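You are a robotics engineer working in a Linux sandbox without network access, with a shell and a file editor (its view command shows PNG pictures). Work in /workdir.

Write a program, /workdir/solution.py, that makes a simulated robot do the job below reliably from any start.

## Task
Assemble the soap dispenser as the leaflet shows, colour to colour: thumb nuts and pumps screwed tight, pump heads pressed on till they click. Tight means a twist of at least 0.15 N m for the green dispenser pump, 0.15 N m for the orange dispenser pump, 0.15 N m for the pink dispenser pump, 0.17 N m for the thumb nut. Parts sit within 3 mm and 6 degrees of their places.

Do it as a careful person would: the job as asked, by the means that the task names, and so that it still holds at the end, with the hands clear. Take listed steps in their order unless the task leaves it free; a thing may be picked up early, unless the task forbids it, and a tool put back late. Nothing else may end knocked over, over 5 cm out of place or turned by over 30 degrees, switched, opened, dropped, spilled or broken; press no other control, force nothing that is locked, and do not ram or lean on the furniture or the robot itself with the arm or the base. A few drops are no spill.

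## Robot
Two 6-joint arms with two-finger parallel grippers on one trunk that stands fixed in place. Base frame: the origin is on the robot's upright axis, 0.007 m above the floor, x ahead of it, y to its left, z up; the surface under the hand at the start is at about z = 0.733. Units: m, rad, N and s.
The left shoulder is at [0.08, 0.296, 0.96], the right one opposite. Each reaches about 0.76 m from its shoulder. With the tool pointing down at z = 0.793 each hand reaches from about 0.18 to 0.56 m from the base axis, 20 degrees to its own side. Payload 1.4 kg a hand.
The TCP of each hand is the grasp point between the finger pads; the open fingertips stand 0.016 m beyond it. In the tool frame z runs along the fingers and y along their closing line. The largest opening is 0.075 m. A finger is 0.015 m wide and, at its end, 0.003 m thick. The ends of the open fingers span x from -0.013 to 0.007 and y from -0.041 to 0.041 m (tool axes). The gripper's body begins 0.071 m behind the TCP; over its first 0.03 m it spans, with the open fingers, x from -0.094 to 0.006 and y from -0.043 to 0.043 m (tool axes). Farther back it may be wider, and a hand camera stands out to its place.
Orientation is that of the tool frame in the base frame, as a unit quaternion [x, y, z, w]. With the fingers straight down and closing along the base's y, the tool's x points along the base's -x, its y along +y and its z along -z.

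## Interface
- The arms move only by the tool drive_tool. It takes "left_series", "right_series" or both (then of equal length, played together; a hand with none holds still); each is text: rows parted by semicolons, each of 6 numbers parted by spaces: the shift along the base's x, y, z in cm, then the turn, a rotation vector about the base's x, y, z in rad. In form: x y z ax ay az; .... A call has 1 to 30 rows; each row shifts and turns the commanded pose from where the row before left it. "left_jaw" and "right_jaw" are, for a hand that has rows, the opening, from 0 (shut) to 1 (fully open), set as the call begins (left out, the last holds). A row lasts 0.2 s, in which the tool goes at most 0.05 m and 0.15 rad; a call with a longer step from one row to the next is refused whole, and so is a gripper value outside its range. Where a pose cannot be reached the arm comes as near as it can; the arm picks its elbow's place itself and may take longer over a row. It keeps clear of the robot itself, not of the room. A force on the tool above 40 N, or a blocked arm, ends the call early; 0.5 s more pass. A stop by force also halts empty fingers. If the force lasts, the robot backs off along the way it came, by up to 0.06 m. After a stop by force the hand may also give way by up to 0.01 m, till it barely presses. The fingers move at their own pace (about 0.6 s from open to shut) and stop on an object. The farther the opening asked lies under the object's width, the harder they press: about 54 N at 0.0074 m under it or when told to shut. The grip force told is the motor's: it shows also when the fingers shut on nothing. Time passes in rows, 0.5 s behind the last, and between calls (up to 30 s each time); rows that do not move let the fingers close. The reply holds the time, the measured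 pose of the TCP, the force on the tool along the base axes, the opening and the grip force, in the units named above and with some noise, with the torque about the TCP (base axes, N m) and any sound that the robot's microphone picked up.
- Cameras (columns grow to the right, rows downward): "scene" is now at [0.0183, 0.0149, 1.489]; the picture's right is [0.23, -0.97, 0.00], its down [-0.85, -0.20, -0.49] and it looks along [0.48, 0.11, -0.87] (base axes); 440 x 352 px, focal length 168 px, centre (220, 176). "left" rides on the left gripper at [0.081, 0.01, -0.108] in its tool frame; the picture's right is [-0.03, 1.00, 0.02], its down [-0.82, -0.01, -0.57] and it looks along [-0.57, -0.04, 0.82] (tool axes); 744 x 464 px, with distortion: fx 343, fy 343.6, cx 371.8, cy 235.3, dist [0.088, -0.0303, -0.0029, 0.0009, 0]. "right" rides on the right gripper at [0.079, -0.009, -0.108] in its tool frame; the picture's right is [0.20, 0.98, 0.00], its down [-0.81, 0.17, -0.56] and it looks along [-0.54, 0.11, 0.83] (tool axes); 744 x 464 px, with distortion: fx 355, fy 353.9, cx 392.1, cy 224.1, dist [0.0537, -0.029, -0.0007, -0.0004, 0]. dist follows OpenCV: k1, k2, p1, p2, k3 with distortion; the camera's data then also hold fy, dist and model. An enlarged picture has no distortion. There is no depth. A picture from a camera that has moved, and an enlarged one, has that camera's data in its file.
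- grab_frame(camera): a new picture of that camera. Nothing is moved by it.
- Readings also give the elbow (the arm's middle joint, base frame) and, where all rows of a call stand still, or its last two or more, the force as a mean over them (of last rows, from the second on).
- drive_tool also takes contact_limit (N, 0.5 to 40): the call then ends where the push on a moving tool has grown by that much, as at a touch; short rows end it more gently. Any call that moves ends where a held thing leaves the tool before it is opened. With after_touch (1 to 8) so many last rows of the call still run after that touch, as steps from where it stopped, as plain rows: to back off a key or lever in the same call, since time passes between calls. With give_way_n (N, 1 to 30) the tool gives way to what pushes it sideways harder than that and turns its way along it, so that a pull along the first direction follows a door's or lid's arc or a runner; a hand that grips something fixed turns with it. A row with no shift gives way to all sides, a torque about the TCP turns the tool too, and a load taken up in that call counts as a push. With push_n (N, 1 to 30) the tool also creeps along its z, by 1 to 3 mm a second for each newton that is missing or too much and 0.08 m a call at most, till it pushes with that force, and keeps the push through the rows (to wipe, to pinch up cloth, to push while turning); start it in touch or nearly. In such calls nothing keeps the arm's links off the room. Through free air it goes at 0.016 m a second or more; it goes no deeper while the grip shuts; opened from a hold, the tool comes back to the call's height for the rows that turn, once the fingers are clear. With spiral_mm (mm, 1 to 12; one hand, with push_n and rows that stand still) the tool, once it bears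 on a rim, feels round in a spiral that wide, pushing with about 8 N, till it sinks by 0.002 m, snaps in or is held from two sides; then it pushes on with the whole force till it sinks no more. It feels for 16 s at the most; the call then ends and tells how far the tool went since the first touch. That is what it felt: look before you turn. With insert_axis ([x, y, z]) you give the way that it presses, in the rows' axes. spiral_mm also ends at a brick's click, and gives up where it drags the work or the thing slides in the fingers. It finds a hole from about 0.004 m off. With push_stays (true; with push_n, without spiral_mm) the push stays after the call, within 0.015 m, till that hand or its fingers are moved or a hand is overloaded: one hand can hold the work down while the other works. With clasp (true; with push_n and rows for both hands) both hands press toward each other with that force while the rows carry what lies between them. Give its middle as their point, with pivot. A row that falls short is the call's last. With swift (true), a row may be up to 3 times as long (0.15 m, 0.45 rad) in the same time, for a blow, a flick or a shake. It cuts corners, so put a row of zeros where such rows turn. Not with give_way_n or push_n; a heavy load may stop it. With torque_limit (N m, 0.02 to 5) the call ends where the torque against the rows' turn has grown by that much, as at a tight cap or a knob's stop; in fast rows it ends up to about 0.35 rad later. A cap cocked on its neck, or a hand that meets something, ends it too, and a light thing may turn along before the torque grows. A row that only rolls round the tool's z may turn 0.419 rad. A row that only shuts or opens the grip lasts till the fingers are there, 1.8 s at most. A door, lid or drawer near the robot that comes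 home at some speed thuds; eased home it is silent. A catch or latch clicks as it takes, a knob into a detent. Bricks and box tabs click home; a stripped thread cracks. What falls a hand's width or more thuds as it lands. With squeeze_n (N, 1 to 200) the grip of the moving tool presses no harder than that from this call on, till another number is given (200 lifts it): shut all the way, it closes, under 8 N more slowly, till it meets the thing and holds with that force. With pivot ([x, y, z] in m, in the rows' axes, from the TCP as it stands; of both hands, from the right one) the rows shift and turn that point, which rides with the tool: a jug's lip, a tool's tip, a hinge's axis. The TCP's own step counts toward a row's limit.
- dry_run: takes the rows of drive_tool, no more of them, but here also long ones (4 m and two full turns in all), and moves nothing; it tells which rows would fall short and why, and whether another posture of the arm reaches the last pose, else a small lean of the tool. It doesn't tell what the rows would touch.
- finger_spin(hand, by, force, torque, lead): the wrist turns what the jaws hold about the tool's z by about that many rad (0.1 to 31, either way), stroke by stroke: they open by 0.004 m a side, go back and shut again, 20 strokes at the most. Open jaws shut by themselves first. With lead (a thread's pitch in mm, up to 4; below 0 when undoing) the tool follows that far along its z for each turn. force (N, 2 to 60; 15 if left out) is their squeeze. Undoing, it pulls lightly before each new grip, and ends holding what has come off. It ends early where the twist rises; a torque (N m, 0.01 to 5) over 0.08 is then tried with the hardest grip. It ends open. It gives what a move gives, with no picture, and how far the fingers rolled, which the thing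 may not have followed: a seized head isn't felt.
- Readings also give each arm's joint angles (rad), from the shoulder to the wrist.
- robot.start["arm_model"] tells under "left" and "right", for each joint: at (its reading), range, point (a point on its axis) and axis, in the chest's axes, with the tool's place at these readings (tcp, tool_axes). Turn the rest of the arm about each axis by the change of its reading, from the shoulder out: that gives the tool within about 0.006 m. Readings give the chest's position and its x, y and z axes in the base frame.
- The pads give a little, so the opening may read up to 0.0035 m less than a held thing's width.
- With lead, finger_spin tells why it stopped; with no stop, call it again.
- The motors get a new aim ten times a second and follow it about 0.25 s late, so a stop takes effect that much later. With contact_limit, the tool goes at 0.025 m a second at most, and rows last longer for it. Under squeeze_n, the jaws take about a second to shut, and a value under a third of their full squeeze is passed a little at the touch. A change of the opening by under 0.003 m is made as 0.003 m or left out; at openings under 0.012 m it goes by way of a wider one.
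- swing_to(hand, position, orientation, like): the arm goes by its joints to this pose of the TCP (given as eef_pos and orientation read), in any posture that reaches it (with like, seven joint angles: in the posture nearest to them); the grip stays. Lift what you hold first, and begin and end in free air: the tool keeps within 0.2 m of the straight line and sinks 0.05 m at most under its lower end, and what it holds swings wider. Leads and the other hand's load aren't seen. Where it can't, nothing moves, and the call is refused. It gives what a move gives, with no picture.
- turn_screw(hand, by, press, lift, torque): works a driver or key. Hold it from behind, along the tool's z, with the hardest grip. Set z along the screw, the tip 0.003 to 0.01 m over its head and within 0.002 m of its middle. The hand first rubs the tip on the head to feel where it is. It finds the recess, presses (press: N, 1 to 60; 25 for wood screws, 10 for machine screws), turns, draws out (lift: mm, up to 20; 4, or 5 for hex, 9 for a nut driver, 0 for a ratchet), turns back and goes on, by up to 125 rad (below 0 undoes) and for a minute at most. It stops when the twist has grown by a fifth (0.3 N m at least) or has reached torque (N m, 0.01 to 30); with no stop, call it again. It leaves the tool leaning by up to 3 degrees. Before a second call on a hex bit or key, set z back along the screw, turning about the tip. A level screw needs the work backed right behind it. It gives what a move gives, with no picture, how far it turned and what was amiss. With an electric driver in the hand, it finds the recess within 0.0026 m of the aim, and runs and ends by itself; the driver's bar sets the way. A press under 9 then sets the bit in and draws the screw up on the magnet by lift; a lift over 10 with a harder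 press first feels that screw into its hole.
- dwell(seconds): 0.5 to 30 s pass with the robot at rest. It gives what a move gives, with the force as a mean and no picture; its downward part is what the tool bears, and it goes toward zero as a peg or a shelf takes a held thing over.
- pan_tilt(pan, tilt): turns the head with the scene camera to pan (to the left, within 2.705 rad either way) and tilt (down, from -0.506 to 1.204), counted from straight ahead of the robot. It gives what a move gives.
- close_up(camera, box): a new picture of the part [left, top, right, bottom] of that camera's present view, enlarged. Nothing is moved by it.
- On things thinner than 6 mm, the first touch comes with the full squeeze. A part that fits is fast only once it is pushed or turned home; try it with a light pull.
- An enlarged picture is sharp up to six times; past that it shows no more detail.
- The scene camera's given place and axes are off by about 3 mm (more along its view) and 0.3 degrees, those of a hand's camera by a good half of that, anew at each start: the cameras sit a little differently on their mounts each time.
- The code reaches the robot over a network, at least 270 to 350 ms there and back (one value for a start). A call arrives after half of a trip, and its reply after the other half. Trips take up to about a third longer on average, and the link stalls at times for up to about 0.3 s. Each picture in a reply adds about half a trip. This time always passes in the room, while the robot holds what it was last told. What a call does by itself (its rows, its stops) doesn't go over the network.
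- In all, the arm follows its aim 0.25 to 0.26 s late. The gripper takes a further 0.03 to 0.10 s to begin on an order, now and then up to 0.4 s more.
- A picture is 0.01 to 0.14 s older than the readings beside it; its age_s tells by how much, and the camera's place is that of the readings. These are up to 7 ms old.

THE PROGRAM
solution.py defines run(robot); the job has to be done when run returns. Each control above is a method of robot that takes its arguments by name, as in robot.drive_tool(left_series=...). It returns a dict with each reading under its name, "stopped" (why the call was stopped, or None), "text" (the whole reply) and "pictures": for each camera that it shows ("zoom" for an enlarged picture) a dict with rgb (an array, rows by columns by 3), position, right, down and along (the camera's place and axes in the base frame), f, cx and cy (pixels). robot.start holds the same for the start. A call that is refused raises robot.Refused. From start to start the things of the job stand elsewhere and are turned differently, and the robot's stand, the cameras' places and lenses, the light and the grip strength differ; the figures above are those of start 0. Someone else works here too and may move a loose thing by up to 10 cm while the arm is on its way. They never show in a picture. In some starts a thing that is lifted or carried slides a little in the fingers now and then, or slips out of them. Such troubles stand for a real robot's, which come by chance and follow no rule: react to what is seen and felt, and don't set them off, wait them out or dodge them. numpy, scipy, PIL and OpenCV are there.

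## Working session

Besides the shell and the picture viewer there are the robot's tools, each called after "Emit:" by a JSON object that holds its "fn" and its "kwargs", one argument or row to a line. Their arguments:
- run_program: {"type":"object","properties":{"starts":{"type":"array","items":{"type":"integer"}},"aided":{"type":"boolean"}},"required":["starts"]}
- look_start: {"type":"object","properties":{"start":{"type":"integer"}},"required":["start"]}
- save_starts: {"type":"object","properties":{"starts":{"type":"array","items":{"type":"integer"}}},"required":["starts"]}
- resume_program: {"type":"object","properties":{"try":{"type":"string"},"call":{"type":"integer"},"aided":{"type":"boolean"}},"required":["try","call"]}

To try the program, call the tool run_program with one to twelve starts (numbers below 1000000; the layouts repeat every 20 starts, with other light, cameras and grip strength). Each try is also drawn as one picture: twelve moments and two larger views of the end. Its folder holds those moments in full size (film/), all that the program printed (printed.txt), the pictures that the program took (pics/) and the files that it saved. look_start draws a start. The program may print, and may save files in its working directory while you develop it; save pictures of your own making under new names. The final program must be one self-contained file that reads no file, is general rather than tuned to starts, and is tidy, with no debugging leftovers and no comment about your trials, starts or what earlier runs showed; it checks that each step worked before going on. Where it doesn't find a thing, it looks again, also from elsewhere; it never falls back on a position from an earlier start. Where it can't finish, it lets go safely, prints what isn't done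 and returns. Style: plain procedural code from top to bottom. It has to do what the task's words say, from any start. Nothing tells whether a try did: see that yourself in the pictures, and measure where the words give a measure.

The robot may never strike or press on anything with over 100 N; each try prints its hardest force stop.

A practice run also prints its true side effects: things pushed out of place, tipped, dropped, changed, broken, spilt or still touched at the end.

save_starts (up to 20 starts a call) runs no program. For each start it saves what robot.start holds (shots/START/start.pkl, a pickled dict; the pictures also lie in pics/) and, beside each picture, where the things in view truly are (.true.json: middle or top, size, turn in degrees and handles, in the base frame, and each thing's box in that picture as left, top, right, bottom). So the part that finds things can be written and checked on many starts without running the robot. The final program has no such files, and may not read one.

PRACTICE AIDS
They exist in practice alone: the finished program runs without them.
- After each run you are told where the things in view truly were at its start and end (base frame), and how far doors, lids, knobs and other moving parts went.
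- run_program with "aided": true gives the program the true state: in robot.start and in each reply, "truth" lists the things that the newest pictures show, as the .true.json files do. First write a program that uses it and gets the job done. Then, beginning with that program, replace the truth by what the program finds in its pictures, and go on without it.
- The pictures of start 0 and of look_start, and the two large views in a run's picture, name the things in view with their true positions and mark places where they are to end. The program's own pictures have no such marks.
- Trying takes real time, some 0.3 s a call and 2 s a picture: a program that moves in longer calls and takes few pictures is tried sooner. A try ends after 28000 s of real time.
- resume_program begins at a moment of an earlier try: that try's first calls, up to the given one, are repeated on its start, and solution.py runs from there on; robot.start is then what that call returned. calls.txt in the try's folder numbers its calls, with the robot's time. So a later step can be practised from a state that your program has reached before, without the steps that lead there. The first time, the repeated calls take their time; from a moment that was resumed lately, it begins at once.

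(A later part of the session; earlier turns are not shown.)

Emit:
{"fn": "resume_program", "kwargs": {
  "try": "024_start500",
  "call": 752,
  "aided": true
}}

```text
start 500: the program ran to its end; ended at 1475 s after 158 calls; force stops 0; side effects: none; picture: runs/030_start500/film.png
truly, at the start (base frame, m): green dispenser bottle middle [0.414, 0.238, 0.797], turned -46.0 degrees; orange dispenser bottle middle [0.271, 0.32, 0.797], turned 109.0 degrees; pink dispenser bottle middle [0.209, 0.133, 0.797], turned 55.0 degrees; lock bar middle [0.383, 0.05, 0.763], turned 139.0 degrees; green dispenser pump middle [0.578, -0.067, 0.797], turned 50.0 degrees; green pump head middle [0.52, 0.16, 0.757], turned 173.0 degrees; orange dispenser pump middle [0.632, -0.006, 0.797], turned -49.0 degrees; orange pump head middle [0.217, 0.063, 0.757], turned -154.0 degrees; pink dispenser pump middle [0.524, -0.129, 0.797], turned 37.0 degrees; pink pump head middle [0.362, -0.085, 0.757], turned -27.0 degrees; thumb nut middle [0.236, 0.203, 0.755], turned -117.0 degrees; thumb nut middle [0.426, -0.109, 0.755], turned -128.0 degrees; dispenser holder middle [0.447, 0.123, 0.798], turned -41.0 degrees; dispenser board middle [0.41, 0.081, 0.767], turned -41.0 degrees; dispenser leaflet middle [0.565, 0.351, 0.866], turned -44.0 degrees; yellow t-shirt middle [0.229, 0.533, 0.761], its own corners (two of the hem, then the upper outer ends) [[0.174, 0.497, 0.735], [0.259, 0.461, 0.735], [0.299, 0.466, 0.734], [0.139, 0.554, 0.734]], the middle of its top edge [0.311, 0.594, 0.735], 20% lying open
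truly, at the end (base frame, m): green dispenser bottle middle [0.397, 0.168, 0.801], turned -44.0 degrees; orange dispenser bottle middle [0.447, 0.123, 0.801], turned 138.0 degrees; pink dispenser bottle middle [0.497, 0.078, 0.801], turned 136.0 degrees; lock bar middle [0.447, 0.122, 0.836], turned 138.0 degrees; green dispenser pump middle [0.397, 0.168, 0.836], turned -38.0 degrees; green pump head middle [0.52, 0.16, 0.757], turned 173.0 degrees; orange dispenser pump middle [0.447, 0.123, 0.836], turned -159.0 degrees; orange pump head middle [0.217, 0.063, 0.757], turned -154.0 degrees; pink dispenser pump middle [0.497, 0.078, 0.836], turned -126.0 degrees; pink pump head middle [0.362, -0.085, 0.757], turned -27.0 degrees; thumb nut middle [0.355, 0.204, 0.848], turned -50.0 degrees; thumb nut middle [0.538, 0.041, 0.848], turned 30.0 degrees; yellow t-shirt middle [0.229, 0.533, 0.761], its own corners (two of the hem, then the upper outer ends) [[0.174, 0.497, 0.735], [0.259, 0.461, 0.735], [0.299, 0.466, 0.734], [0.139, 0.554, 0.734]], the middle of its top edge [0.311, 0.594, 0.735], 20% lying open
truly, parts that move: lock of locker twenty-six turns from 0 (shut) to 90 (open) degrees: 70.8 at the start, 70.8 to 70.8 on the way, 70.8 at the end
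open fingers [ 0.01 -0. -0.05 -0. ]
nut lean 0 twist:true yaw 0.04:-6 -0.05:-6 -0.16:-6 -0.25:-6 -0.29:-7 -0.37:-7 -0.40:-7 -0.49:-8
open fingers [-0.1 -0.03 -0.04 -0.06]
nut lean 40 twist:true yaw -0.04:72 -0.18:71 -0.27:71 -0.21:71 -0.24:71 -0.27:71 -0.19:71 -0.21:71
open fingers [-0.07 -0.04 -0.03 -0.02]
pink pump lean 40 twist:true yaw 0.06:-85 -0.17:-85 -0.23:-85 -0.23:-85 -0.22:-85 -0.21:-85 -0.12:-85 -0.14:-85
```

```bash
cd /workdir; cp solution_026.py solution.py; cmp solution.py runs/027_start4820/solution.py && echo "restored: identical to the tried file"
```

```text
restored: identical to the tried file
```

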